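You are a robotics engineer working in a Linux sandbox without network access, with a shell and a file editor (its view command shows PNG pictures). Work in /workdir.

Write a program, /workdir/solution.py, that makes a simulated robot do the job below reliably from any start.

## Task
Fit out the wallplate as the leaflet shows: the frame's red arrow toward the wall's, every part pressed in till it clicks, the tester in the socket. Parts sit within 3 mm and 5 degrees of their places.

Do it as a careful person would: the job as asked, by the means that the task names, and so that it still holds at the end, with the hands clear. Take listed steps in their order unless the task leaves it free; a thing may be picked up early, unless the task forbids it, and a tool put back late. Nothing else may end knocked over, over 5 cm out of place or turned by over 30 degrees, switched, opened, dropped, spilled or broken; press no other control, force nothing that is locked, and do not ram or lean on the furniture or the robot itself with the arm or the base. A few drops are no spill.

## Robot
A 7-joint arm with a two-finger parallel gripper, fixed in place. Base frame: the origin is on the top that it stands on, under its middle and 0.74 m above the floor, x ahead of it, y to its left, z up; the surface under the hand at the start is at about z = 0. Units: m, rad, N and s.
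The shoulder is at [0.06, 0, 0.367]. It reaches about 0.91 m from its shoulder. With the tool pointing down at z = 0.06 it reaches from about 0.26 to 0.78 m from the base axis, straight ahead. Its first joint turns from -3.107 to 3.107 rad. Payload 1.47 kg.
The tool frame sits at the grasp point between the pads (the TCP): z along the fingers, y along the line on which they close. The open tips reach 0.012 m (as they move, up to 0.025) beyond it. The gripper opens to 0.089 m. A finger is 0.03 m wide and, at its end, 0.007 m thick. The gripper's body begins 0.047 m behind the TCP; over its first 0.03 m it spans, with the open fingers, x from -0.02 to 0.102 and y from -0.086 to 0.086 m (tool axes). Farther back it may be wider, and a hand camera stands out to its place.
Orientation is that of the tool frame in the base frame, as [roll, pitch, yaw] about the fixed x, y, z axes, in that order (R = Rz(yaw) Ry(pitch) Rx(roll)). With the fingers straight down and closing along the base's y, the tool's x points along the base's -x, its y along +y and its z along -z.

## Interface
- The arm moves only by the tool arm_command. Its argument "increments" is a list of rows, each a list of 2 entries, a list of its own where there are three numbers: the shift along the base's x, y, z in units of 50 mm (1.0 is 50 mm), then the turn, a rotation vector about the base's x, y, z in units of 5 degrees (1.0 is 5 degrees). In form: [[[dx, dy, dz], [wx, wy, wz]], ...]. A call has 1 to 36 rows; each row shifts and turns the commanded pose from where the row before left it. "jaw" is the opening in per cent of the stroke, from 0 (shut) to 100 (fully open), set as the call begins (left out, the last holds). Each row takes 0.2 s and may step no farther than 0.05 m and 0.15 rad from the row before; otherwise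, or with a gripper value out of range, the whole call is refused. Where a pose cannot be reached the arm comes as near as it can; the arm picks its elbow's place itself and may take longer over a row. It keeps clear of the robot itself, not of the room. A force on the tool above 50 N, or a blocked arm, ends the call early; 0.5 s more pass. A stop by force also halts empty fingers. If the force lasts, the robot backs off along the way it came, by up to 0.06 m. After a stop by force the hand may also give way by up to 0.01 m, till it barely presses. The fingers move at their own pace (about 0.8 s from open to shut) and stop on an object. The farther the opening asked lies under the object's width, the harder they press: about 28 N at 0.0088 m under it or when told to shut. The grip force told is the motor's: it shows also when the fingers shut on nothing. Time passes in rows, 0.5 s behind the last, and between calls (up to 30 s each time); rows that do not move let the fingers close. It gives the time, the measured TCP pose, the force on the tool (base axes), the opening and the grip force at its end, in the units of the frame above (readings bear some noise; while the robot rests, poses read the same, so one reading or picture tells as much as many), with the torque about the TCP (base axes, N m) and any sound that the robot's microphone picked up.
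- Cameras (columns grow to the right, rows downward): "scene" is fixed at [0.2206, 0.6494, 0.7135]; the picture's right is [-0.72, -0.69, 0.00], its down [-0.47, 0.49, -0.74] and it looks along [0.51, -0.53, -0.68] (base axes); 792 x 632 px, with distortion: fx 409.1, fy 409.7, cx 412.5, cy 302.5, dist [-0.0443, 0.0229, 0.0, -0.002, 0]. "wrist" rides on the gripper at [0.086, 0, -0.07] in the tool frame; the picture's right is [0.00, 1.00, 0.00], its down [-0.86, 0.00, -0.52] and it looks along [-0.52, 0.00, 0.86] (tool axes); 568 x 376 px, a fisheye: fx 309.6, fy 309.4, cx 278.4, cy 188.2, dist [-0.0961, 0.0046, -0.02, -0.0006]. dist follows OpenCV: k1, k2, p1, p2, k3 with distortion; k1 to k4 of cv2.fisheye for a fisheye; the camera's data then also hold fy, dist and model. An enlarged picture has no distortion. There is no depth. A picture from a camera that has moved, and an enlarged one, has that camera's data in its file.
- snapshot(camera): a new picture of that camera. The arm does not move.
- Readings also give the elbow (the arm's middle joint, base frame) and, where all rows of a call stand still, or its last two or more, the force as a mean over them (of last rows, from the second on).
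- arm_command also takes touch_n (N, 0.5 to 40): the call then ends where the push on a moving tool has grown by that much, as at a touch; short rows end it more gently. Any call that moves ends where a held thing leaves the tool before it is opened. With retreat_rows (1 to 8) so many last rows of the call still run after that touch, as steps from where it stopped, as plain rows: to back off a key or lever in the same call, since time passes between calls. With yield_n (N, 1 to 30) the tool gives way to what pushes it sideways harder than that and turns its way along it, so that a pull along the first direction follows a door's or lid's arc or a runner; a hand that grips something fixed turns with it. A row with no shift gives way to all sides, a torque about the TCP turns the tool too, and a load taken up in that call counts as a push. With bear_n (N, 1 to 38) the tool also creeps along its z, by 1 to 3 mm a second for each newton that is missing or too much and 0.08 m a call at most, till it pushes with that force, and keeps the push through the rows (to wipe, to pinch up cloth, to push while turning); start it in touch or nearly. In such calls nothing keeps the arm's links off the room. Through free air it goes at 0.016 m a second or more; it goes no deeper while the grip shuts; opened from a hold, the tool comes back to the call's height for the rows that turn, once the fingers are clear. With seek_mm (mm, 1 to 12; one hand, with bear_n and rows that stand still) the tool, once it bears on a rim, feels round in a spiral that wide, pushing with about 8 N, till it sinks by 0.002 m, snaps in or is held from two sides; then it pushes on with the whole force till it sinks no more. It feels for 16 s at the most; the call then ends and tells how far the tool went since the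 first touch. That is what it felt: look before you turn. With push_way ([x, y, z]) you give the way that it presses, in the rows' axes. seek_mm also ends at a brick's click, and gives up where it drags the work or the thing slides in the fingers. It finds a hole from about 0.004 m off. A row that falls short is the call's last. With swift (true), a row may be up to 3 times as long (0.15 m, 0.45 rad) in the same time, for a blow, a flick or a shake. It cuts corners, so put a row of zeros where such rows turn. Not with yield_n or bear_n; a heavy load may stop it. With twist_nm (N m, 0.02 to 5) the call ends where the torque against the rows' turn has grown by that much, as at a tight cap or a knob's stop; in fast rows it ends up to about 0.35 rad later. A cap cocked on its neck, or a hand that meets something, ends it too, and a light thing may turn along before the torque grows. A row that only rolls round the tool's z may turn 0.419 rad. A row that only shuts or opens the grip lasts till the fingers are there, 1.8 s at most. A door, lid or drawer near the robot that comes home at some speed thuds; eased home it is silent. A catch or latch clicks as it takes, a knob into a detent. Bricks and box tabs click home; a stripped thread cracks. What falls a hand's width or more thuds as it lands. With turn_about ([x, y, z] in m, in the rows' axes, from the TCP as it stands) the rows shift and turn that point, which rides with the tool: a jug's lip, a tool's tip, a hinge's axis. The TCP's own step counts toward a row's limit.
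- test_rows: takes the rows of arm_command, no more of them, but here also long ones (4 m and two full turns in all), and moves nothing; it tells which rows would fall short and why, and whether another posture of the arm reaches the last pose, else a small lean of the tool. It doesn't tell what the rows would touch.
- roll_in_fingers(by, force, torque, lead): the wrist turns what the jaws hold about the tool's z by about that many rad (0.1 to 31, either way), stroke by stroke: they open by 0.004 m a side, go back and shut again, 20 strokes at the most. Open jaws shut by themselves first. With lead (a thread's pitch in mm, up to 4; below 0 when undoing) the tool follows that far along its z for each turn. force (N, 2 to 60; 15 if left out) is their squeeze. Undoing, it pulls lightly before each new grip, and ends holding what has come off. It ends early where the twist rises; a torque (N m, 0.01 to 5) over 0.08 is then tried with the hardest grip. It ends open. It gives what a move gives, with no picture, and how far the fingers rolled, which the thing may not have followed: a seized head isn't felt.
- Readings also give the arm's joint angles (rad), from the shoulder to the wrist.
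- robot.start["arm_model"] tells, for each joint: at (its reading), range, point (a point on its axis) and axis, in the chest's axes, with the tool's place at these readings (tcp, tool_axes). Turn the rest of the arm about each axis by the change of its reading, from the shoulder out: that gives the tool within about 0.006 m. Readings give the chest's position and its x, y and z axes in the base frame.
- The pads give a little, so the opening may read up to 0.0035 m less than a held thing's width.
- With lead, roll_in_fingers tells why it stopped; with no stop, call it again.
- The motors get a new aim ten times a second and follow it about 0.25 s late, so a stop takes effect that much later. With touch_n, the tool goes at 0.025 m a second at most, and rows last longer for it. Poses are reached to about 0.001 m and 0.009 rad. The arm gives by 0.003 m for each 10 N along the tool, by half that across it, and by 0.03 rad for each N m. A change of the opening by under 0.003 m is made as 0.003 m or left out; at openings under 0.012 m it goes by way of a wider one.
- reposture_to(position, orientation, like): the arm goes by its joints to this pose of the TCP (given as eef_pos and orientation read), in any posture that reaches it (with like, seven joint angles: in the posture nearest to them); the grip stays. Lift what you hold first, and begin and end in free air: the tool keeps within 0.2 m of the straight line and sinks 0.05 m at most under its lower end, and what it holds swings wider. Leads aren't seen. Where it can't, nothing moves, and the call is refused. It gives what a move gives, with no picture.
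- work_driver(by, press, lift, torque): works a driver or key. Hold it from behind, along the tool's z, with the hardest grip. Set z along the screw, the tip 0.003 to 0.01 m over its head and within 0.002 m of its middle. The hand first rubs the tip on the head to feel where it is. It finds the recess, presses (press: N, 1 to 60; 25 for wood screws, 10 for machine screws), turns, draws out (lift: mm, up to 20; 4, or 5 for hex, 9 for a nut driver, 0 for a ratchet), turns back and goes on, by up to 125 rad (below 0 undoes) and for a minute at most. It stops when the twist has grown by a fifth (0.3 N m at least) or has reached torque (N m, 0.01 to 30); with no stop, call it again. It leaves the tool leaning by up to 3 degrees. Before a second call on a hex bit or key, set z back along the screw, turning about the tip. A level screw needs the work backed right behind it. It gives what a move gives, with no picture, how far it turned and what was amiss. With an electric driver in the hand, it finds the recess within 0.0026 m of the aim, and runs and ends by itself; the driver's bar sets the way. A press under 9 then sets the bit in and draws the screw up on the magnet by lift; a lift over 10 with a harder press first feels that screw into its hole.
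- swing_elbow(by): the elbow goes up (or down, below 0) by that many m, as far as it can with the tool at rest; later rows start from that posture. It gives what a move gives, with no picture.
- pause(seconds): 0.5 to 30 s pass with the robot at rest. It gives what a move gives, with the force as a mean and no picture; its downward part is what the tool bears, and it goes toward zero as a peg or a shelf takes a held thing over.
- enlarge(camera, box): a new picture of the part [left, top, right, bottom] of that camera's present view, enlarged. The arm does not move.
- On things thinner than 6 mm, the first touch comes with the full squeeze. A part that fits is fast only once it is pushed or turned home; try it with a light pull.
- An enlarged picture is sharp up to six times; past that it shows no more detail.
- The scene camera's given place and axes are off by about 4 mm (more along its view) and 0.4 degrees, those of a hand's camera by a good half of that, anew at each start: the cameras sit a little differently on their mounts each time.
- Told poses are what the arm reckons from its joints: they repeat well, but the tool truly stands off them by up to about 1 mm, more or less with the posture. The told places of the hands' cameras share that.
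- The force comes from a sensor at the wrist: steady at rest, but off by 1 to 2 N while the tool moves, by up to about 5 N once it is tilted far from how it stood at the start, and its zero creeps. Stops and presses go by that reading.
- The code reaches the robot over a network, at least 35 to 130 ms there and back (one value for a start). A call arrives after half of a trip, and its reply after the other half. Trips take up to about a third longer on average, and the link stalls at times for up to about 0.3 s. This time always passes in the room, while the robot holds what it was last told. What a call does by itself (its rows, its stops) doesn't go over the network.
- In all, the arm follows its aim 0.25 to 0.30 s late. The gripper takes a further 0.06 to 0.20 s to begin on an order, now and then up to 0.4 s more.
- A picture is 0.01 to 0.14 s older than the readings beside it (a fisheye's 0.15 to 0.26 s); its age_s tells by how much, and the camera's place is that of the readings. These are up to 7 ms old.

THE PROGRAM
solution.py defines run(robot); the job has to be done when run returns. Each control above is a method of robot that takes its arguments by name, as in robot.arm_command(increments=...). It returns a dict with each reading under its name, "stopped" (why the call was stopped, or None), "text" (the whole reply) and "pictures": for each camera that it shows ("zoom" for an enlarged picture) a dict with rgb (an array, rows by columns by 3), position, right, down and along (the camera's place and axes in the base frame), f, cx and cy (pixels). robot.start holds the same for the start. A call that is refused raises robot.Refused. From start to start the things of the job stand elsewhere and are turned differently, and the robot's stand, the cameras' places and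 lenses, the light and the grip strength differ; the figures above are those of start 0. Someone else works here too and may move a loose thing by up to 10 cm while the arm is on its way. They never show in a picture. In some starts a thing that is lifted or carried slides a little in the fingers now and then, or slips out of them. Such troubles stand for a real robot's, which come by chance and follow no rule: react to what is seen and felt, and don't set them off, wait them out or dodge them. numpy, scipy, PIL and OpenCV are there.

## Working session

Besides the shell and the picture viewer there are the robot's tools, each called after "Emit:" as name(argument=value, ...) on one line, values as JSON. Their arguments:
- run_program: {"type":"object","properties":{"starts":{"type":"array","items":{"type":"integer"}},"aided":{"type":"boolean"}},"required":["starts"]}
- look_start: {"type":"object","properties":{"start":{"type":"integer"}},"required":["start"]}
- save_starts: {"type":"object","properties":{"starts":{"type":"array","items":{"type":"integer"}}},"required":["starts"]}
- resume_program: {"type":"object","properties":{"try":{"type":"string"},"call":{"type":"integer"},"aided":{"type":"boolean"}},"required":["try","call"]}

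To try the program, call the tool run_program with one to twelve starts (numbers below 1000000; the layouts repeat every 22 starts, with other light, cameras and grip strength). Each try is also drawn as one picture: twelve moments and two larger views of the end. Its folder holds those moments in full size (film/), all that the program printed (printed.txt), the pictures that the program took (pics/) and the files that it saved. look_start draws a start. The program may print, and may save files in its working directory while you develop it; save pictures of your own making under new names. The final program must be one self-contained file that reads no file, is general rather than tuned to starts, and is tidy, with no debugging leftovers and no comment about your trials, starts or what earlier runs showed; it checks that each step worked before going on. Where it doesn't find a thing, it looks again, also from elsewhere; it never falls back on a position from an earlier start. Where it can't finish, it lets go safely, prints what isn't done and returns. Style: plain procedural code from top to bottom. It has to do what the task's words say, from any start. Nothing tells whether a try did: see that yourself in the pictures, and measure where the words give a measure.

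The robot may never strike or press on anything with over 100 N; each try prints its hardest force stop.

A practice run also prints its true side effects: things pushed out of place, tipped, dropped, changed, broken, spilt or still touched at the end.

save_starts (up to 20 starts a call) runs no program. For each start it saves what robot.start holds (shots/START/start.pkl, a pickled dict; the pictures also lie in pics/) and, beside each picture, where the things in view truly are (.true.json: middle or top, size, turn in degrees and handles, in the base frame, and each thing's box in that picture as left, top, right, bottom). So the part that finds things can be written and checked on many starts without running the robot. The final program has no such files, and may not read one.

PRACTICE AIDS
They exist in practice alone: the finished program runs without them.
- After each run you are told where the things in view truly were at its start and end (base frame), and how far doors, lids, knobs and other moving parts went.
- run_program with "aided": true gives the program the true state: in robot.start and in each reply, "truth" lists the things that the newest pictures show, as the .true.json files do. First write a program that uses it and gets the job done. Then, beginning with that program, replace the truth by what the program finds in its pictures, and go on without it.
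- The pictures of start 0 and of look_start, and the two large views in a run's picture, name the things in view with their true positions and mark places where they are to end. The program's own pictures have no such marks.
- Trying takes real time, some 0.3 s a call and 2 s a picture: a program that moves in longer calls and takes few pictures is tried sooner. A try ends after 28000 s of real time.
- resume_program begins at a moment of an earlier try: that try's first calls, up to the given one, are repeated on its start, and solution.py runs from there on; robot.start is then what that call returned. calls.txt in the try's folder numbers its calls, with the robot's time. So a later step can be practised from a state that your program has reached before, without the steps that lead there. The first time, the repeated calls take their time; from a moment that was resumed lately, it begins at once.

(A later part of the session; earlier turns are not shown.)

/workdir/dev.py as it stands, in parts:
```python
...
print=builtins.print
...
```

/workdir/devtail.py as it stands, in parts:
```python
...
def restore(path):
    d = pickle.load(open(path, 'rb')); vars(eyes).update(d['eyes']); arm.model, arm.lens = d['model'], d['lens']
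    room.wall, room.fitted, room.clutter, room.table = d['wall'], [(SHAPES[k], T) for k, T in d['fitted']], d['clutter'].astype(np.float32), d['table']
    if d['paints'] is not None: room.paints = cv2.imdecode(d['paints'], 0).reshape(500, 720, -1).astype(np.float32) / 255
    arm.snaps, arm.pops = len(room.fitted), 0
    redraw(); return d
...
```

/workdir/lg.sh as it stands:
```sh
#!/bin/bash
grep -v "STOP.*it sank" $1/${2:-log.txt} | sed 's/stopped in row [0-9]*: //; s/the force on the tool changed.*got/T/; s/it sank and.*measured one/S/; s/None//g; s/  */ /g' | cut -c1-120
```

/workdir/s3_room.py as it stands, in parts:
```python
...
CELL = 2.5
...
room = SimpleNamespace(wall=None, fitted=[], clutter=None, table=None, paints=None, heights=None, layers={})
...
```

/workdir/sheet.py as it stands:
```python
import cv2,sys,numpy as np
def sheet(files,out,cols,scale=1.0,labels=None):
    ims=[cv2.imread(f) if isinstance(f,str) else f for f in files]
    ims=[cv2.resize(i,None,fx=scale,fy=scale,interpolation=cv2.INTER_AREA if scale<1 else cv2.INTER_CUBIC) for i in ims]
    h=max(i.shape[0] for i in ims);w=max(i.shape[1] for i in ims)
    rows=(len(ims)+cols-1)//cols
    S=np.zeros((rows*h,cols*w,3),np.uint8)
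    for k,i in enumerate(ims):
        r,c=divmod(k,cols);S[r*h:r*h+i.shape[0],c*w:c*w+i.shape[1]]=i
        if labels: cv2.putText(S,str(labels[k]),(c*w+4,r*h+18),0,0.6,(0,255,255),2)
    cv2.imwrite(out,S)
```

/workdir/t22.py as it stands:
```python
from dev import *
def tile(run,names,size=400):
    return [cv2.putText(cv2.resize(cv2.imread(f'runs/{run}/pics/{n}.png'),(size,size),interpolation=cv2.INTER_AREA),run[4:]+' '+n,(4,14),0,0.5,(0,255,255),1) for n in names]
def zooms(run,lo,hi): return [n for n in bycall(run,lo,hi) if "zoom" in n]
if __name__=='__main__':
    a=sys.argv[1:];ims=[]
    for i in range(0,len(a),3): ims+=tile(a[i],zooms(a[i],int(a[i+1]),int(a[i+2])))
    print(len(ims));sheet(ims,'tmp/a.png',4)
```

Emit:
run_program(starts=[3,11,15,16,17,18,2,4,5,9,10,19], aided=true)

```text
start 3: the program ran to its end; ended at 1266 s after 828 calls; force stops 0; side effects: none; picture: runs/021_start3/film.png
truly, at the start (base frame, m): grey support frame middle [0.651, -0.277, 0.006], turned 15.0 degrees; white switch module middle [0.589, -0.401, 0.011], turned 61.0 degrees; white switch module middle [0.406, -0.41, 0.011], turned -102.0 degrees; blue dimmer module middle [0.336, -0.185, 0.012], turned 109.0 degrees; yellow bell push module middle [0.659, -0.149, 0.011], turned -28.0 degrees; black aerial module middle [0.565, -0.114, 0.012], turned -156.0 degrees; red socket module middle [0.77, -0.388, 0.011], turned -108.0 degrees; white cover plate middle [0.21, -0.369, 0.006], turned -82.0 degrees; white dimmer knob middle [0.2, -0.125, 0.008], turned -107.0 degrees; orange socket tester middle [0.478, -0.289, 0.015], turned -108.0 degrees; blue adaptor middle [0.05, -0.36, 0.021], turned -180.0 degrees; long brown pipe middle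 [-0.025, -0.36, 0.043], turned -180.0 degrees; pressure gauge middle [0.06, -0.275, 0.023], turned -180.0 degrees; leaflet middle [0.48, -0.564, 0.133], turned -180.0 degrees; short brown pipe middle [-0.025, -0.285, 0.026], turned -180.0 degrees; white test cap middle [0.045, -0.185, 0.013], turned -180.0 degrees
truly, at the end (base frame, m): white switch module middle [0.505, -0.294, 0.048], turned 0.0 degrees; white switch module middle [0.455, -0.27, 0.048], turned 0.0 degrees; blue dimmer module middle [0.455, -0.294, 0.054], turned 0.0 degrees; yellow bell push module middle [0.505, -0.27, 0.049], turned 0.0 degrees; black aerial module middle [0.505, -0.246, 0.053], turned 0.0 degrees; red socket module middle [0.455, -0.246, 0.048], turned -180.0 degrees; white cover plate middle [0.48, -0.27, 0.058], turned 0.0 degrees; white dimmer knob middle [0.455, -0.294, 0.073], turned -68.0 degrees; orange socket tester middle [0.455, -0.246, 0.069], turned -180.0 degrees; leaflet middle [0.48, -0.564, 0.133], turned -180.0 degrees; pressure gauge middle [0.06, -0.275, 0.023], turned -180.0 degrees
Trouble with the white part: the white part slipped out of the fingers. @ 351
Trouble with the red part: the red part slipped out of the fingers. @ 487
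The wallplate is fitted out. @ 827
END call 828 t 1266 cpu 154 @ 828

start 11: the program ran to its end; ended at 1216 s after 746 calls; force stops 0; side effects: none; picture: runs/021_start11/film.png
truly, at the start (base frame, m): grey support frame middle [0.553, 0.316, 0.006], turned 39.0 degrees; white switch module middle [0.717, 0.284, 0.011], turned 156.0 degrees; white switch module middle [0.267, 0.155, 0.011], turned -30.0 degrees; blue dimmer module middle [0.335, 0.05, 0.012], turned -93.0 degrees; yellow bell push module middle [0.686, 0.186, 0.011], turned -29.0 degrees; black aerial module middle [0.592, 0.048, 0.012], turned 33.0 degrees; red socket module middle [0.754, 0.217, 0.011], turned -178.0 degrees; white cover plate middle [0.41, -0.137, 0.006], turned -34.0 degrees; white dimmer knob middle [0.372, -0.02, 0.008], turned 42.0 degrees; orange socket tester middle [0.47, 0.103, 0.015], turned -144.0 degrees; leaflet middle [0.707, -0.104, 0.133], turned -135.0 degrees; blue adaptor middle [0.255, -0.254, 0.021], turned -135.0 degrees; pressure gauge middle [0.202, -0.187, 0.023], turned -135.0 degrees; long brown pipe middle [0.202, -0.308, 0.043], turned -135.0 degrees
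truly, at the end (base frame, m): white switch module middle [0.53, 0.114, 0.048], turned -135.0 degrees; white switch module middle [0.477, 0.096, 0.048], turned 45.0 degrees; blue dimmer module middle [0.495, 0.078, 0.054], turned 45.0 degrees; yellow bell push module middle [0.513, 0.131, 0.049], turned 45.0 degrees; black aerial module middle [0.495, 0.148, 0.053], turned 46.0 degrees; red socket module middle [0.46, 0.113, 0.048], turned -135.0 degrees; white cover plate middle [0.495, 0.113, 0.058], turned 45.0 degrees; white dimmer knob middle [0.495, 0.078, 0.073], turned 47.0 degrees; orange socket tester middle [0.46, 0.113, 0.069], turned -135.0 degrees; leaflet middle [0.707, -0.104, 0.133], turned -135.0 degrees; pressure gauge middle [0.202, -0.187, 0.023], turned -135.0 degrees
The wallplate is fitted out. @ 745
END call 746 t 1216 cpu 133 @ 746

start 15: the program ran to its end; ended at 1324 s after 803 calls; force stops 0; side effects: none; picture: runs/021_start15/film.png
truly, at the start (base frame, m): grey support frame middle [0.819, 0.329, 0.006], turned 99.0 degrees; white switch module middle [0.569, 0.484, 0.011], turned -50.0 degrees; white switch module middle [0.382, 0.272, 0.011], turned 111.0 degrees; blue dimmer module middle [0.258, 0.099, 0.012], turned 38.0 degrees; yellow bell push module middle [0.488, 0.44, 0.011], turned -54.0 degrees; black aerial module middle [0.438, 0.346, 0.012], turned -165.0 degrees; red socket module middle [0.696, 0.446, 0.011], turned 52.0 degrees; white cover plate middle [0.505, -0.025, 0.006], turned -130.0 degrees; white dimmer knob middle [0.448, 0.241, 0.008], turned 90.0 degrees; orange socket tester middle [0.435, 0.09, 0.011], turned 170.0 degrees
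truly, at the end (base frame, m): grey support frame middle [0.601, 0.219, 0.049], turned -135.0 degrees; white switch module middle [0.583, 0.202, 0.048], turned 45.0 degrees; white switch module middle [0.636, 0.22, 0.048], turned 45.0 degrees; blue dimmer module middle [0.601, 0.185, 0.054], turned 45.0 degrees; yellow bell push module middle [0.619, 0.237, 0.049], turned 45.0 degrees; black aerial module middle [0.601, 0.254, 0.053], turned 45.0 degrees; red socket module middle [0.566, 0.219, 0.048], turned -135.0 degrees; white cover plate middle [0.601, 0.219, 0.058], turned -135.0 degrees; white dimmer knob middle [0.601, 0.185, 0.073], turned 43.0 degrees; orange socket tester middle [0.566, 0.219, 0.069], turned -135.0 degrees; leaflet middle [0.777, -0.024, 0.133], turned -136.0 degrees; pressure gauge middle [0.308, -0.081, 0.023], turned -135.0 degrees; blue adaptor middle [0.361, -0.148, 0.021], turned -135.0 degrees
Trouble with the red part: the red part slipped out of the fingers. @ 346
Trouble with the white part: the white part has slid in the fingers. @ 490
The wallplate is fitted out. @ 802
END call 803 t 1324 cpu 151 @ 803

start 16: the program ran to its end; ended at 1153 s after 727 calls; force stops 0; side effects: none; picture: runs/021_start16/film.png
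truly, at the start (base frame, m): grey support frame middle [0.686, 0.26, 0.006], turned 119.0 degrees; white switch module middle [0.582, 0.402, 0.011], turned 87.0 degrees; white switch module middle [0.563, -0.003, 0.011], turned 31.0 degrees; blue dimmer module middle [0.375, 0.206, 0.012], turned 163.0 degrees; yellow bell push module middle [0.635, 0.07, 0.011], turned 76.0 degrees; black aerial module middle [0.484, 0.362, 0.012], turned 45.0 degrees; red socket module middle [0.774, 0.333, 0.011], turned 42.0 degrees; white cover plate middle [0.385, -0.117, 0.006], turned 40.0 degrees; white dimmer knob middle [0.294, 0.098, 0.008], turned 32.0 degrees; orange socket tester middle [0.332, 0.27, 0.011], turned 155.0 degrees; leaflet middle [0.739, -0.047, 0.133], turned -135.0 degrees; pressure gauge middle [0.237, -0.152, 0.023], turned -135.0 degrees; blue adaptor middle [0.29, -0.219, 0.021], turned -135.0 degrees; white test cap middle [0.163, -0.099, 0.013], turned -135.0 degrees; long brown pipe middle [0.237, -0.272, 0.043], turned -135.0 degrees
truly, at the end (base frame, m): grey support frame middle [0.53, 0.149, 0.049], turned -135.0 degrees; white switch module middle [0.513, 0.131, 0.048], turned 45.0 degrees; white switch module middle [0.565, 0.149, 0.048], turned 45.0 degrees; blue dimmer module middle [0.53, 0.114, 0.054], turned 45.0 degrees; yellow bell push module middle [0.548, 0.166, 0.049], turned -135.0 degrees; black aerial module middle [0.531, 0.184, 0.053], turned 44.0 degrees; red socket module middle [0.495, 0.148, 0.048], turned -135.0 degrees; white cover plate middle [0.53, 0.149, 0.058], turned 45.0 degrees; white dimmer knob middle [0.53, 0.114, 0.073], turned 29.0 degrees; orange socket tester middle [0.495, 0.148, 0.069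], turned -135.0 degrees; leaflet middle [0.739, -0.047, 0.133], turned -135.0 degrees; pressure gauge middle [0.237, -0.152, 0.023], turned -135.0 degrees
Trouble with the red part: the red part is no longer where it was. @ 349
The wallplate is fitted out. @ 726
END call 727 t 1153 cpu 120 @ 727

start 17: the program ran to its end; ended at 1137 s after 713 calls; force stops 0; side effects: none; picture: runs/021_start17/film.png
truly, at the start (base frame, m): grey support frame middle [0.703, 0.21, 0.006], turned -71.0 degrees; white switch module middle [0.722, 0.365, 0.011], turned 120.0 degrees; white switch module middle [0.408, 0.095, 0.011], turned 15.0 degrees; blue dimmer module middle [0.227, 0.082, 0.012], turned -177.0 degrees; yellow bell push module middle [0.808, 0.271, 0.011], turned 109.0 degrees; black aerial module middle [0.609, 0.281, 0.012], turned -114.0 degrees; red socket module middle [0.41, 0.375, 0.011], turned 15.0 degrees; white cover plate middle [0.471, -0.154, 0.006], turned -110.0 degrees; white dimmer knob middle [0.392, 0.19, 0.008], turned 64.0 degrees; orange socket tester middle [0.604, 0.055, 0.011], turned 63.0 degrees; pressure gauge middle [0.237, -0.152, 0.023], turned -135.0 degrees; white test cap middle [0.163, -0.099, 0.013], turned -135.0 degrees
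truly, at the end (base frame, m): grey support frame middle [0.53, 0.149, 0.049], turned -135.0 degrees; white switch module middle [0.565, 0.149, 0.048], turned -135.0 degrees; white switch module middle [0.513, 0.131, 0.048], turned 45.0 degrees; blue dimmer module middle [0.53, 0.114, 0.054], turned 45.0 degrees; yellow bell push module middle [0.548, 0.166, 0.049], turned -135.0 degrees; black aerial module middle [0.531, 0.184, 0.053], turned 45.0 degrees; red socket module middle [0.495, 0.148, 0.048], turned -135.0 degrees; white cover plate middle [0.53, 0.149, 0.058], turned -135.0 degrees; white dimmer knob middle [0.53, 0.114, 0.073], turned 11.0 degrees; orange socket tester middle [0.495, 0.148, 0.069], turned -135.0 degrees; leaflet middle [0.789, 0.011, 0.133], turned -136.0 degrees
The wallplate is fitted out. @ 712
END call 713 t 1137 cpu 115 @ 713

start 18: the program ran to its end; ended at 1860 s after 1237 calls; force stops 0; side effects: none; picture: runs/021_start18/film.png
truly, at the start (base frame, m): grey support frame middle [0.476, 0.387, 0.006], turned 89.0 degrees; white switch module middle [0.36, 0.22, 0.011], turned 47.0 degrees; white switch module middle [0.285, -0.192, 0.011], turned 162.0 degrees; blue dimmer module middle [0.23, 0.153, 0.012], turned -38.0 degrees; yellow bell push module middle [0.596, 0.266, 0.011], turned -132.0 degrees; black aerial module middle [0.613, 0.138, 0.012], turned 11.0 degrees; red socket module middle [0.271, 0.284, 0.011], turned 24.0 degrees; white cover plate middle [0.331, -0.047, 0.006], turned -31.0 degrees; white dimmer knob middle [0.278, 0.072, 0.008], turned 25.0 degrees; orange socket tester middle [0.164, 0.05, 0.011], turned -40.0 degrees; leaflet middle [0.673, -0.02, 0.133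], turned -133.0 degrees
truly, at the end (base frame, m): white switch module middle [0.406, 0.096, 0.048], turned 45.0 degrees; white switch module middle [0.459, 0.114, 0.048], turned -135.0 degrees; blue dimmer module middle [0.424, 0.078, 0.054], turned 45.0 degrees; yellow bell push module middle [0.442, 0.131, 0.049], turned 45.0 degrees; black aerial module middle [0.425, 0.148, 0.053], turned 45.0 degrees; red socket module middle [0.389, 0.113, 0.048], turned -134.0 degrees; white cover plate middle [0.424, 0.113, 0.058], turned 45.0 degrees; white dimmer knob middle [0.278, 0.072, 0.008], turned 25.0 degrees; orange socket tester middle [0.145, 0.025, 0.011], turned -40.0 degrees; white test cap middle [0.057, -0.134, 0.013], turned -135.0 degrees; pressure gauge middle [0.131, -0.187, 0.023], turned -135.0 degrees; orange strainer washer middle [0.028, -0.205, 0.008], turned -135.0 degrees; blue adaptor middle [0.184, -0.254, 0.021], turned -135.0 degrees; short brown pipe middle [0.078, -0.255, 0.026], turned -135.0 degrees; long brown pipe middle [0.131, -0.308, 0.043], turned -135.0 degrees; black union gasket middle [-0.056, -0.233, 0.006], turned -135.0 degrees
truly, parts that move: lift cradle slides from 0 (shut) to 900 (open) mm: -0 at the start, -0 to -0 on the way, -0 at the end
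Trouble with the tester part: the fingers did not close on the tester part as they should. @ 577
Trouble with the tester part: the fingers did not close on the tester part as they should. @ 646
Trouble with the tester part: the fingers did not close on the tester part as they should. @ 724
Trouble with the tester part: the fingers did not close on the tester part as they should. @ 808
Trouble with the tester part: there is no way to take the tester part. @ 868
Trouble with the tester part: there is no way to take the tester part. @ 928
Trouble with the tester part: there is no way to take the tester part. @ 988
Trouble with the tester part: there is no way to take the tester part. @ 1046
Trouble with the tester part: the arm fell short of its aim. @ 1107
Trouble with the tester part: there is no way to take the tester part. @ 1236
Stopped: the tester part did not click home. Not fitted: tester, knob @ 1236
END call 1237 t 1860 cpu 242 @ 1237

start 2: the program ran to its end; ended at 1689 s after 1078 calls; force stops 0; side effects: none; picture: runs/021_start2/film.png
truly, at the start (base frame, m): grey support frame middle [0.62, 0.236, 0.006], turned -12.0 degrees; white switch module middle [0.288, 0.211, 0.011], turned 81.0 degrees; white switch module middle [0.248, 0.255, 0.011], turned 49.0 degrees; blue dimmer module middle [0.368, -0.045, 0.012], turned 27.0 degrees; yellow bell push module middle [0.518, 0.387, 0.011], turned 101.0 degrees; black aerial module middle [0.529, 0.035, 0.012], turned -105.0 degrees; red socket module middle [0.333, 0.348, 0.011], turned -138.0 degrees; white cover plate middle [0.303, -0.149, 0.006], turned 48.0 degrees; white dimmer knob middle [0.206, 0.109, 0.008], turned 27.0 degrees; orange socket tester middle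 [0.258, -0.016, 0.011], turned -173.0 degrees; leaflet middle [0.644, -0.079, 0.133], turned -132.0 degrees
truly, at the end (base frame, m): white switch module middle [0.459, 0.114, 0.048], turned -135.0 degrees; white switch module middle [0.407, 0.096, 0.048], turned -135.0 degrees; blue dimmer module middle [0.424, 0.078, 0.054], turned 45.0 degrees; yellow bell push module middle [0.442, 0.131, 0.049], turned -135.0 degrees; black aerial module middle [0.425, 0.148, 0.053], turned -135.0 degrees; red socket module middle [0.389, 0.113, 0.048], turned -135.0 degrees; white cover plate middle [0.424, 0.113, 0.058], turned 45.0 degrees; white dimmer knob middle [0.424, 0.078, 0.073], turned 33.0 degrees; orange socket tester middle [0.389, 0.113, 0.069], turned -135.0 degrees; leaflet middle [0.644, -0.079, 0.133], turned -132.0 degrees; pressure gauge middle [0.131, -0.187, 0.023], turned -135.0 degrees
Trouble with the yellow part: dev drop. @ 259
Trouble with the blue part: dev drop. @ 614
Trouble with the cover part: dev drop. @ 756
Trouble with the tester part: dev drop. @ 921
The wallplate is fitted out. @ 1077
END call 1078 t 1689 cpu 224 @ 1078

start 4: the program ran to its end; ended at 2022 s after 1231 calls; force stops 0; side effects: none; picture: runs/021_start4/film.png
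truly, at the start (base frame, m): grey support frame middle [0.69, 0.291, 0.006], turned -127.0 degrees; white switch module middle [0.645, 0.087, 0.011], turned 177.0 degrees; white switch module middle [0.389, -0.072, 0.011], turned 85.0 degrees; blue dimmer module middle [0.456, -0.032, 0.012], turned -84.0 degrees; yellow bell push module middle [0.818, 0.312, 0.011], turned 54.0 degrees; black aerial module middle [0.584, 0.444, 0.012], turned 114.0 degrees; red socket module middle [0.493, 0.362, 0.011], turned -27.0 degrees; white cover plate middle [0.387, 0.314, 0.006], turned -37.0 degrees; white dimmer knob middle [0.416, 0.025, 0.008], turned 22.0 degrees; orange socket tester middle [0.32, 0.137, 0.011], turned 22.0 degrees; blue adaptor middle [0.29, -0.219, 0.021], turned -135.0 degrees; pressure gauge middle [0.237, -0.152, 0.023], turned -135.0 degrees; long brown pipe middle [0.237, -0.272, 0.043], turned -135.0 degrees; leaflet middle [0.751, -0.048, 0.133], turned -135.0 degrees; short brown pipe middle [0.184, -0.219, 0.026], turned -135.0 degrees; white test cap middle [0.163, -0.099, 0.013], turned -135.0 degrees
truly, at the end (base frame, m): white switch module middle [0.565, 0.149, 0.048], turned 45.0 degrees; white switch module middle [0.513, 0.131, 0.048], turned 45.0 degrees; blue dimmer module middle [0.53, 0.114, 0.054], turned 45.0 degrees; yellow bell push module middle [0.548, 0.166, 0.049], turned 45.0 degrees; black aerial module middle [0.531, 0.184, 0.053], turned 45.0 degrees; red socket module middle [0.495, 0.148, 0.048], turned -134.0 degrees; white cover plate middle [0.53, 0.149, 0.058], turned -136.0 degrees; white dimmer knob middle [0.53, 0.114, 0.073], turned 20.0 degrees; orange socket tester middle [0.495, 0.148,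 0.069], turned -134.0 degrees; leaflet middle [0.751, -0.048, 0.133], turned -135.0 degrees; pressure gauge middle [0.237, -0.152, 0.023], turned -135.0 degrees
Trouble with the black part: dev drop. @ 185
Trouble with the black part: the black part is not where it was set down. @ 296
Trouble with the red part: dev drop. @ 675
Trouble with the cover part: dev drop. @ 951
Trouble with the tester part: dev drop. @ 1077
The wallplate is fitted out. @ 1230
END call 1231 t 2022 cpu 242 @ 1231

start 5: the program ran to its end; ended at 1637 s after 1060 calls; force stops 0; side effects: none; picture: runs/021_start5/film.png
truly, at the start (base frame, m): grey support frame middle [0.694, 0.255, 0.006], turned -54.0 degrees; white switch module middle [0.6, 0.37, 0.011], turned 167.0 degrees; white switch module middle [0.419, 0.237, 0.011], turned -13.0 degrees; blue dimmer module middle [0.192, 0.18, 0.012], turned -5.0 degrees; yellow bell push module middle [0.519, 0.255, 0.011], turned 141.0 degrees; black aerial module middle [0.483, 0.432, 0.012], turned -166.0 degrees; red socket module middle [0.557, 0.496, 0.011], turned -83.0 degrees; white cover plate middle [0.387, -0.107, 0.006], turned -41.0 degrees; white dimmer knob middle [0.607, 0.015, 0.008], turned 97.0 degrees; orange socket tester middle [0.314, -0.018, 0.011], turned -16.0 degrees
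truly, at the end (base frame, m): grey support frame middle [0.495, 0.113, 0.049], turned -135.0 degrees; white switch module middle [0.53, 0.114, 0.048], turned 45.0 degrees; white switch module middle [0.477, 0.096, 0.048], turned -135.0 degrees; blue dimmer module middle [0.495, 0.078, 0.054], turned 45.0 degrees; yellow bell push module middle [0.513, 0.131, 0.049], turned 45.0 degrees; black aerial module middle [0.495, 0.148, 0.053], turned -135.0 degrees; red socket module middle [0.46, 0.113, 0.048], turned -135.0 degrees; white cover plate middle [0.495, 0.113, 0.058], turned 45.0 degrees; white dimmer knob middle [0.495, 0.078, 0.073], turned 58.0 degrees; orange socket tester middle [0.46, 0.113, 0.069], turned -135.0 degrees; leaflet middle [0.668, -0.14, 0.133], turned -135.0 degrees; pressure gauge middle [0.202, -0.187, 0.023], turned -135.0 degrees
Trouble with the black part: dev drop. @ 176
Trouble with the red part: dev drop. @ 468
Trouble with the white part: dev drop. @ 639
Trouble with the cover part: dev drop. @ 845
The wallplate is fitted out. @ 1059
END call 1060 t 1637 cpu 197 @ 1060

start 9: the program ran to its end; ended at 2998 s after 2008 calls; force stops 0; side effects: none; picture: runs/021_start9/film.png
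truly, at the start (base frame, m): grey support frame middle [0.359, 0.228, 0.006], turned -18.0 degrees; white switch module middle [0.547, 0.426, 0.011], turned 83.0 degrees; white switch module middle [0.571, 0.031, 0.011], turned 147.0 degrees; blue dimmer module middle [0.274, 0.106, 0.012], turned 89.0 degrees; yellow bell push module middle [0.621, 0.244, 0.011], turned 129.0 degrees; black aerial module middle [0.698, 0.207, 0.012], turned -168.0 degrees; red socket module middle [0.668, 0.082, 0.011], turned 11.0 degrees; white cover plate middle [0.374, -0.156, 0.006], turned -48.0 degrees; white dimmer knob middle [0.565, -0.048, 0.008], turned 51.0 degrees; orange socket tester middle [0.399, -0.009, 0.011], turned -122.0 degrees; leaflet middle [0.703, -0.094, 0.133], turned -135.0 degrees
truly, at the end (base frame, m): grey support frame middle [0.495, 0.113, 0.049], turned -135.0 degrees; white switch module middle [0.477, 0.096, 0.048], turned 45.0 degrees; white switch module middle [0.53, 0.114, 0.048], turned 45.0 degrees; blue dimmer module middle [0.494, 0.078, 0.054], turned 44.0 degrees; yellow bell push module middle [0.513, 0.131, 0.049], turned 45.0 degrees; black aerial module middle [0.495, 0.148, 0.053], turned -135.0 degrees; red socket module middle [0.46, 0.113, 0.048], turned -135.0 degrees; white cover plate middle [0.495, 0.113, 0.058], turned 45.0 degrees; white dimmer knob middle [0.563, 0.048, 0.01], turned -173.0 degrees; orange socket tester middle [0.46, 0.113, 0.069], turned -135.0 degrees; leaflet middle [0.703, -0.094, 0.133], turned -135.0 degrees
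Trouble with the frame part: dev drop. @ 106
Trouble with the black part: dev drop. @ 227
Trouble with the white part: dev drop. @ 507
Trouble with the red part: dev drop. @ 649
Trouble with the blue part: the blue part slipped out of the fingers. @ 855
Trouble with the blue part: the blue part slipped out of the fingers. @ 924
Trouble with the knob part: there is no way to take the knob part. @ 1172
Trouble with the knob part: there is no way to take the knob part. @ 1225
Trouble with the knob part: the arm fell short of its aim. @ 1312
Trouble with the knob part: the arm fell short of its aim. @ 1574
Trouble with the knob part: there is no way to take the knob part. @ 1682
Trouble with the knob part: there is no way to take the knob part. @ 1739
Trouble with the knob part: there is no way to take the knob part. @ 1797
Trouble with the knob part: the knob part slipped out of the fingers. @ 1876
Trouble with the knob part: there is no way to take the knob part. @ 1942
Trouble with the knob part: there is no way to take the knob part. @ 2007
Stopped: the knob part did not click home. Not fitted: knob @ 2007
END call 2008 t 2998 cpu 453 @ 2008

start 10: the program ran to its end; ended at 1816 s after 1149 calls; force stops 0; side effects: none; picture: runs/021_start10/film.png
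truly, at the start (base frame, m): grey support frame middle [0.591, -0.333, 0.006], turned -158.0 degrees; white switch module middle [0.643, -0.067, 0.011], turned -161.0 degrees; white switch module middle [0.197, -0.146, 0.011], turned -140.0 degrees; blue dimmer module middle [0.347, -0.391, 0.012], turned 99.0 degrees; yellow bell push module middle [0.707, -0.399, 0.011], turned 20.0 degrees; black aerial module middle [0.467, -0.16, 0.012], turned 22.0 degrees; red socket module middle [0.314, -0.116, 0.011], turned 54.0 degrees; white cover plate middle [0.114, -0.379, 0.006], turned 86.0 degrees; white dimmer knob middle [0.235, -0.279, 0.008], turned 83.0 degrees; orange socket tester middle [0.413, -0.062, 0.011], turned -4.0 degrees; leaflet middle [0.409, -0.546, 0.133], turned 178.0 degrees
truly, at the end (base frame, m): grey support frame middle [0.38, -0.27, 0.049], turned 180.0 degrees; white switch module middle [0.355, -0.27, 0.048], turned 180.0 degrees; white switch module middle [0.405, -0.295, 0.048], turned -1.0 degrees; blue dimmer module middle [0.355, -0.294, 0.054], turned 0.0 degrees; yellow bell push module middle [0.405, -0.27, 0.049], turned 0.0 degrees; black aerial module middle [0.405, -0.246, 0.053], turned 0.0 degrees; red socket module middle [0.355, -0.246, 0.048], turned -180.0 degrees; white cover plate middle [0.38, -0.27, 0.058], turned -180.0 degrees; white dimmer knob middle [0.355, -0.294, 0.073], turned 123.0 degrees; orange socket tester middle [0.355, -0.246, 0.069], turned -180.0 degrees; leaflet middle [0.409, -0.546, 0.133], turned 178.0 degrees; pressure gauge middle [-0.04, -0.275, 0.023], turned 180.0 degrees
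Trouble with the frame part: dev drop. @ 103
Trouble with the yellow part: the fingers did not close on the yellow part as they should. @ 253
Trouble with the red part: dev drop. @ 545
Trouble with the white part: dev drop. @ 716
Trouble with the blue part: dev drop. @ 947
The wallplate is fitted out. @ 1148
END call 1149 t 1816 cpu 243 @ 1149

start 19: the program ran to its end; ended at 1791 s after 1173 calls; force stops 0; side effects: none; picture: runs/021_start19/film.png
truly, at the start (base frame, m): grey support frame middle [0.74, 0.343, 0.006], turned 48.0 degrees; white switch module middle [0.64, 0.403, 0.011], turned 94.0 degrees; white switch module middle [0.341, -0.074, 0.011], turned 42.0 degrees; blue dimmer module middle [0.327, 0.221, 0.012], turned 40.0 degrees; yellow bell push module middle [0.781, 0.238, 0.011], turned -55.0 degrees; black aerial module middle [0.486, 0.482, 0.012], turned 74.0 degrees; red socket module middle [0.481, 0.364, 0.011], turned -94.0 degrees; white cover plate middle [0.509, -0.033, 0.006], turned 39.0 degrees; white dimmer knob middle [0.385, 0.281, 0.008], turned -20.0 degrees; orange socket tester middle [0.373, 0.05, 0.011], turned 171.0 degrees; leaflet middle [0.788, -0.011, 0.133], turned -135.0 degrees
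truly, at the end (base frame, m): grey support frame middle [0.566, 0.184, 0.049], turned -135.0 degrees; white switch module middle [0.601, 0.185, 0.048], turned 45.0 degrees; white switch module middle [0.548, 0.166, 0.048], turned -135.0 degrees; blue dimmer module middle [0.565, 0.149, 0.054], turned 45.0 degrees; yellow bell push module middle [0.583, 0.202, 0.049], turned -135.0 degrees; black aerial module middle [0.566, 0.219, 0.053], turned 45.0 degrees; red socket module middle [0.531, 0.183, 0.048], turned -135.0 degrees; white cover plate middle [0.566, 0.184, 0.058], turned 45.0 degrees; white dimmer knob middle [0.565, 0.149, 0.073], turned -43.0 degrees; orange socket tester middle [0.531, 0.183, 0.069], turned -135.0 degrees; leaflet middle [0.788, -0.011, 0.133], turned -135.0 degrees; pressure gauge middle [0.272, -0.117, 0.023], turned -135.0 degrees; blue adaptor middle [0.325, -0.184, 0.021], turned -135.0 degrees
Trouble with the frame part: dev drop. @ 109
Trouble with the yellow part: the fingers did not close on the yellow part as they should. @ 280
Trouble with the yellow part: dev drop. @ 410
Trouble with the white part: dev drop. @ 808
Trouble with the knob part: dev drop. @ 1100
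The wallplate is fitted out. @ 1172
END call 1173 t 1791 cpu 245 @ 1173
```

```bash
cd /workdir; ./lg.sh runs/021_start9 | sed -n '/STEP 9/,$p' | grep -v "survey" | head -70; echo; ./lg.sh runs/021_start18 | sed -n '/STEP 8/,$p' | grep -v "survey\|margin\|strange" | head -30; for s in 10 19; do ./lg.sh runs/021_start$s | grep -B4 -A6 "did not close"; done
```

```text
STEP 9 knob call 1168 t 1851 cpu 277
 identify knob knob 0.9 [544.2 -96.8 0.1] [-0. -0. -4.]
 margin 31
Trouble with the knob part: there is no way to take the knob part.
 strange [0.317 0.129 0.098]
 identify knob knob 0.17 [619.9 -1.6 73.5] [ 52. -93. -91.]
 identify knob knob 0.07 [554.7 -7.6 113.1] [ 67. -67. -67.]
 identify knob knob 0.0 [498.6 165.9 76.6] [93. 13. 16.]
 identify knob knob 0.9 [544.3 -96.6 0.1] [-0. -0. -4.]
 margin 30
Trouble with the knob part: there is no way to take the knob part.
 strange [0.166]
 identify knob knob 0.0 [513.2 121.3 63.8] [ 12. 103. 123.]
 identify knob knob 0.25 [ 561. -124.2 10.1] [ 48. -96. -95.]
 identify knob knob 0.0 [319.3 60.3 10.1] [ 73. -64. -63.]
 identify knob knob 0.33 [ 114.7 -143. 10.1] [59. 85. 83.]
 identify knob knob 0.3 [ 128.3 -136.2 10.1] [88. 28. 27.]
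 identify knob knob 0.26 [ 128.2 -142.7 0.1] [-0. 0. 3.]
 REFUSED 1311 reposture_to it found no way there; nothing moved
Trouble with the knob part: the arm fell short of its aim.
 REFUSED 1315 reposture_to it found no way there; nothing moved
 REFUSED 1317 reposture_to it found no way there; nothing moved
 REFUSED 1319 reposture_to it found no way there; nothing moved
 REFUSED 1321 reposture_to it found no way there; nothing moved
 strange [0.18 0.088]
 identify knob knob 0.0 [521.3 128.6 62.7] [ 82. -59. -52.]
 identify knob knob 0.0 [504.5 168.4 74.2] [105. 50. 38.]
 identify knob knob 0.26 [ 562.4 -123.1 10.1] [ 45. -99. -97.]
 identify knob knob 0.26 [ 565. -114.5 10.1] [ 80. -53. -52.]
 identify knob knob 0.18 [ 578.7 -110.9 10.1] [ 51. -94. -92.]
 identify knob knob 0.31 [ 129.2 -143.2 0.1] [ 0. -0. -2.]
 identify knob knob 0.16 [ 114.1 -130.8 10.1] [87. 31. 30.]
 identify knob knob 0.29 [ 142.3 -132.1 10.1] [ 79. -54. -53.]
 identify knob knob 0.33 [ 127.5 -137.2 10.1] [91. -3. -3.]
 identify knob knob 0.28 [ 115.1 -124. 10.1] [85. 37. 36.]
 identify knob knob 0.25 [ 511.4 -173.5 10.1] [ 31. -111. -109.]
 identify knob knob 0.29 [774.7 98.7 10.1] [ 85. -40. -39.]
 identify knob knob 0.32 [782.9 97.5 10.1] [ 13. -122. -120.]
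 identify knob knob 0.3 [784.2 99. 10.1] [ 54. -90. -89.]
 identify knob knob 0.26 [ 208.9 -195.7 10.1] [ 59. -85. -84.]
 identify knob knob 0.28 [ 202.6 -191.1 10.1] [ 44. 100. 98.]
 identify knob knob 0.3 [ 202. -171.2 0.1] [-0. -0. -8.]
 identify knob knob 0.32 [ 187.8 -194.6 15. ] [-180. -12. 0.]
 identify knob knob 0.19 [ 170.7 -194.1 10.1] [66. 76. 75.]
 strange [1.111]
 identify knob knob 0.26 [568.5 -99.7 16.5] [25. 11. 57.]
 strange [1.123 0.553]
 identify knob knob 0.19 [ 126.5 -142.2 7.5] [-1. -1. 34.]
 identify knob knob 0.0 [ 103.5 -113.3 54.6] [ 29. -106. -113.]
 REFUSED 1573 reposture_to it found no way there; nothing moved
Trouble with the knob part: the arm fell short of its aim.
 REFUSED 1577 reposture_to it found no way there; nothing moved
 REFUSED 1579 reposture_to it found no way there; nothing moved
 REFUSED 1581 reposture_to it found no way there; nothing moved
 REFUSED 1583 reposture_to it found no way there; nothing moved
 strange [0.474 0.319]
 identify knob knob 0.14 [609.9 -3.2 73. ] [ -5. 12. -178.]
 identify knob knob 0.08 [573.1 -4.2 98.3] [ 45. -100. -97.]
 identify knob knob 0.26 [ 568.6 -116.5 10.1] [ 52. -92. -91.]
 identify knob knob 0.23 [ 581.8 -105.2 10.1] [ 56. -89. -87.]
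 identify knob knob 0.0 [318.3 52. 10.1] [ 61. -83. -81.]
 identify knob knob 0.33 [ 111.7 -141.2 10.1] [58. 86. 85.]
 identify knob knob 0.45 [ 127.9 -135.6 10.1] [85. 38. 38.]
 margin 0
 margin 0
 margin 22
Trouble with the knob part: there is no way to take the knob part.
 strange [0.507 0.351]
 identify knob knob 0.0 [508.2 123.3 57.7] [ 25. 114. 118.]
 identify knob knob 0.49 [498.6 154.2 58.9] [ 31. 78. 116.]

STEP 8 tester call 545 t 869 cpu 89
 identify tester tester 0.82 [172.2 58.9 11.1] [ 86. -31. -31.]
 move False 5.0 lean 30 30 gap 33 [410. 345. 11.]
 last 0.85 [ 0.2 -0.1 0. ]
Trouble with the tester part: the fingers did not close on the tester part as they should.
 identify tester tester 0.75 [167.9 52. 11.1] [ 86. -32. -32.]
 move False 6.7 lean 45 45 gap 39 [382. 345. 11.]
 last 0.8 [-0.2 -0.3 0. ]
Trouble with the tester part: the fingers did not close on the tester part as they should.
 identify tester tester 0.7 [162.1 46.2 11.1] [ 85. -35. -35.]
 move False 6.9 lean 45 45 gap 39 [382. 345. 11.]
 last 0.8 [-0.1 -0.1 0. ]
Trouble with the tester part: the fingers did not close on the tester part as they should.
 identify tester tester 0.8 [156.5 40.3 11.1] [ 85. -35. -35.]
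 move False 8.1 lean 45 45 gap 30 [384. 345. 11.]
 last 0.78 [-0.2 -0.1 0. ]
Trouble with the tester part: the fingers did not close on the tester part as they should.
 identify tester tester 0.68 [152.3 34.3 11.1] [ 86. -32. -32.]
Trouble with the tester part: there is no way to take the tester part.
 identify tester tester 0.67 [152.3 34.5 11.1] [ 86. -32. -32.]
Trouble with the tester part: there is no way to take the tester part.
 identify tester tester 0.76 [152.5 34. 11.1] [ 86. -32. -32.]
Trouble with the tester part: there is no way to take the tester part.
 identify tester tester 0.81 [152.6 34.1 11.1] [ 86. -32. -32.]
Trouble with the tester part: there is no way to take the tester part.
 identify tester tester 0.15 [132.9 -2. 19. ] [-44. 82. 44.]
 REFUSED 1106 reposture_to it found no way there; nothing moved
Trouble with the tester part: the arm fell short of its aim.
 identify tester tester 0.06 [132.3 -1.8 19. ] [-50. 80. 50.]
 identify tester tester 0.0 [ 34.1 -193.2 45. ] [165. 71. -0.]
STEP 2 yellow call 240 t 341 cpu 43
 identify yellow yellow 0.93 [ 709.6 -404.8 11.8] [85. 15. 16.]
 move False 2.4 lean 30 30 gap 62.9 [ 541. -105. 12.]
 last 0.99 [ 0.1 -0.4 -0. ]
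Trouble with the yellow part: the fingers did not close on the yellow part as they should.
 REFUSED 258 reposture_to it found no way there; nothing moved
 survey 8
 strange [0.222]
 identify yellow blue 0.23 [ 331.6 -398. -4.8] [ 126. -102. -1.]
 identify yellow yellow 0.84 [ 630.9 -386.1 11.8] [84. 18. 20.]
 move False 1.3 lean 0 0 gap 62.9 [ 536. -102. 12.]
 set [-0.3 -0.5 0.3]
 identify yellow yellow 0.83 [ 434.1 -200.3 11.8] [ 77. -45. -48.]
 move False 4.8 lean 30 55 gap 62.9 [ 460. -268. 22.]
 last 0.87 [ 0.2 -0.1 -0. ]
Trouble with the yellow part: the fingers did not close on the yellow part as they should.
 survey 8
 strange []
 identify yellow yellow 0.86 [ 407.5 -127.6 11.8] [ 77. -45. -48.]
 move False 0.9 lean 15 15 gap 62.9 [ 435. -201. 12.]
 last 0.98 [-0.1 -0.2 -0. ]
 picked 46.7 of 46.9 [-0.9 0.2 -0.1] bias [-0. -0.1 0.5] [0. 0.7 0.5] 0.99
```

```bash
cd /workdir && ./lg.sh runs/021_start9 | sed -n '/STEP 9/,$p' | grep -v "survey" | tail -n +71; python3 t22.py 021_start9 1168 1172 021_start9 1225 1285 021_start9 1855 1876 021_start18 570 577; cat > t28.py <<'EOF'
from dev import *
run,st,x,y=sys.argv[1],sys.argv[2],float(sys.argv[3]),float(sys.argv[4])
restore(f'runs/{run}/state{st}.pkl')
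i,j=int((x+300)/CELL),int((y+900)/CELL);h=room.heights[i-30:i+31:2,j-30:j+31:2][::-1,::-1]
for r in h: print(' '.join('%3d'%v if v else '  .' for v in r))
EOF
python3 t28.py 021_start9 9 544 -97
```

```text
 margin 0
 margin 41
Trouble with the knob part: there is no way to take the knob part.
 strange []
 identify knob knob 0.9 [544.3 -96.7 0.1] [-0. -0. -4.]
 margin 30
Trouble with the knob part: there is no way to take the knob part.
 strange [0.544 0.175]
 identify knob knob 0.16 [595.6 -3.4 78.2] [ 5. 5. -30.]
 identify knob knob 0.0 [507.7 164.5 60.1] [ 80. -31. -37.]
 identify knob knob 0.9 [544.6 -97. 0.1] [-0. -0. 7.]
 margin 30
 move False 11.3 lean 45 45 gap 27.0 [390. 245. 0.]
 last 0.93 [ 0.3 -0. -0. ]
 picked 19.6 of 20.0 [0.4 0. 0.5] bias [-1. 0.4 0.7] [ 0. -0.6 0.1] 0.9
 REFUSED 1875 reposture_to it found no way there; nothing moved
 STOP 1876 arm_command the held thing left the tool; the commanded pose is now the measured one
 HEARD 1876 arm_command thud
Trouble with the knob part: the knob part slipped out of the fingers.
 strange [0.367 0.136]
 identify knob knob 0.19 [616.9 7.2 83.4] [ 64. -76. -73.]
 identify knob knob 0.0 [509.4 163.4 67.5] [ 68. -30. -37.]
 identify knob knob 0.74 [561.8 53.3 10.1] [91. 6. 6.]
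 margin 0
 margin 30
Trouble with the knob part: there is no way to take the knob part.
 strange [0.554]
 identify knob knob 0.08 [594.7 2.1 96.4] [ 46. -97. -93.]
 identify knob knob 0.64 [561.7 53.6 10.1] [91. 6. 6.]
 margin 0
 margin 30
Trouble with the knob part: there is no way to take the knob part.
Stopped: the knob part did not click home. Not fitted: knob
END call 2008 t 2998 cpu 453
10
  .   .   .   .   . 100 100 100 100 107 115 123 131 138 146 154 162 169 177 185 193 201 208 216 224 232 240 247 255 263 271
  .   .   .   .   .   . 100 100 100 100 107 115 123 131 138 146 154 162 169 177 185 193 201 208 216 224 232 240 247 255 263
  .   .   .   .   .   .   . 100 100 100 100 107 115 123 131 138 146 154 162 170 177 185 193 201 208 216 224 232 240 247 255
  .   .   .   .   .   .   .   . 100 100 100 100 107 115 123 131 138 146 154 162 170 177 185 193 201 209 216 224 232 240 247
  .   .   .   .   .   .   .   .   . 100 100 100 100 107 115 123 131 138 146 154 162 170 177 185 193 201 209 216 224 232 240
  .   .   .   .   .   .   .   .   .   . 100 100 100 100 107 115 123 131 138 146 154 162 170 177 185 193 201 209 216 224 232
  .   .   .   .   .   .   .   .   .   .   . 100 100 100 100 107 115 123 131 138 146 154 162 170 177 185 193 201 209 216 224
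  .   .   .   .   .   .   .   .   .   .   .   . 100 100 100 100 107 115 123 131 138 146 154 162 170 177 185 193 201 209 216
  .   .   .   .   .   .   .   .   .   .   .   .   . 100 100 100 100 107 115 123 131 139 146 154 162 170 177 185 193 201 209
  .   .   .   .   .   .   .   .   .   .   .   .   .   . 100 100 100 100 107 115 123 131 139 146 154 162 170 177 185 193 201
  .   .   .   .   .   .   .   .   .   .   .   .   .   .   . 100 100 100 100 107 115 123 131 139 146 154 162 170 178 185 193
  .   .   .   .   .   .   .   .   .   .   .   .   .   .   .   . 100 100 100 100 107 115 123 131 139 146 154 162 170 178 185
  .   .   .   .   .   .   .   .   .   .   .   .   .   .   .   .   . 100 100 100 100 107 115 123 131 139 146 154 162 170 178
  .   .   .   .   .   .   .   .   .   .   .   .   .   .  26  32  50 100 100 100 100 100 107 115 123 131 139 146 154 162 170
  .   .   .   .   .   .   .   .   .   .   .   .   .  26  40  50  65  40 100 100 100 100 100 108 115 123 131 139 146 154 162
  .   .   .   .   .   .   .   .   .   .   .   .   .  32  50  65  65  16   . 100 100 100 100 100 108 115 123 131 139 146 154
  .   .   .   .   .   .   .   .   .   .   .   .   .   .  40  65  26   .   .   .   . 100 100 100 100 108 115 123 131 139 147
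  .   .   .   .   .   .   .   .   .   .   .   .   .   .   .   .   .   .   .   .   .   . 100 100 100 100 108 115 123 131 139
  .   .   .   .   .   .   .   .   .   .   .   .   .   .   .   .   .   .   .   .   .   .   . 100 100 100 100 108 115 123 131
  .   .   .   .   .   .   .   .   .   .   .   .   .   .   .   .   .   .   .   .   .   .   .   . 100 100 100 100 108 115 123
  .   .   .   .   .   .   .   .   .   .   .   .   .   .   .   .   .   .   .   .   .   .   .   .   . 100 100 100 100 108 115
  .   .   .   .   .   .   .   .   .   .   .   .   .   .   .   .   .   .   .   .   .   .   .   .   .   . 100 100 100 100 100
  .   .   .   .   .   .   .   .   .   .   .   .   .   .   .   .   .   .   .   .   .   .   .   .   .   .   .  80  80  80  80
  .   .   .   .   .   .   .   .   .   .   .   .   .   .   .   .   .   .   .   .   .   .   .   .   .   .   .   .  65  65  65
  .   .   .   .   .   .   .   .   .   .   .   .   .   .   .   .   .   .   .   .   .   .   .   .   .   .   .   .  65  50  50
  .   .   .   .   .   .   .   .   .   .   .   .   .   .   .   .   .   .   .   .   .   .   .   .   .   .   .   .   .   .  40
  .   .   .   .   .   .   .   .   .   .   .   .   .   .   .   .   .   .   .   .   .   .   .   .   .   .   .   .   .   .   .
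  .   .   .   .   .   .   .   .   .   .   .   .   .   .   .   .   .   .   .   .   .   .   .   .   .   .   .   .   .   .   .
  .   .   .   .   .   .   .   .   .   .   .   .   .   .   .   .   .   .   .   .   .   .   .   .   .   .   .   .   .   .   .
  .   .   .   .   .   .   .   .   .   .   .   .   .   .   .   .   .   .   .   .   .   .   .   .   .   .   .   .   .   .   .
  .   .   .   .   .   .   .   .   .   .   .   .   .   .   .   .   .   .   .   .   .   .   .   .   .   .   .   .   .   .   .
```

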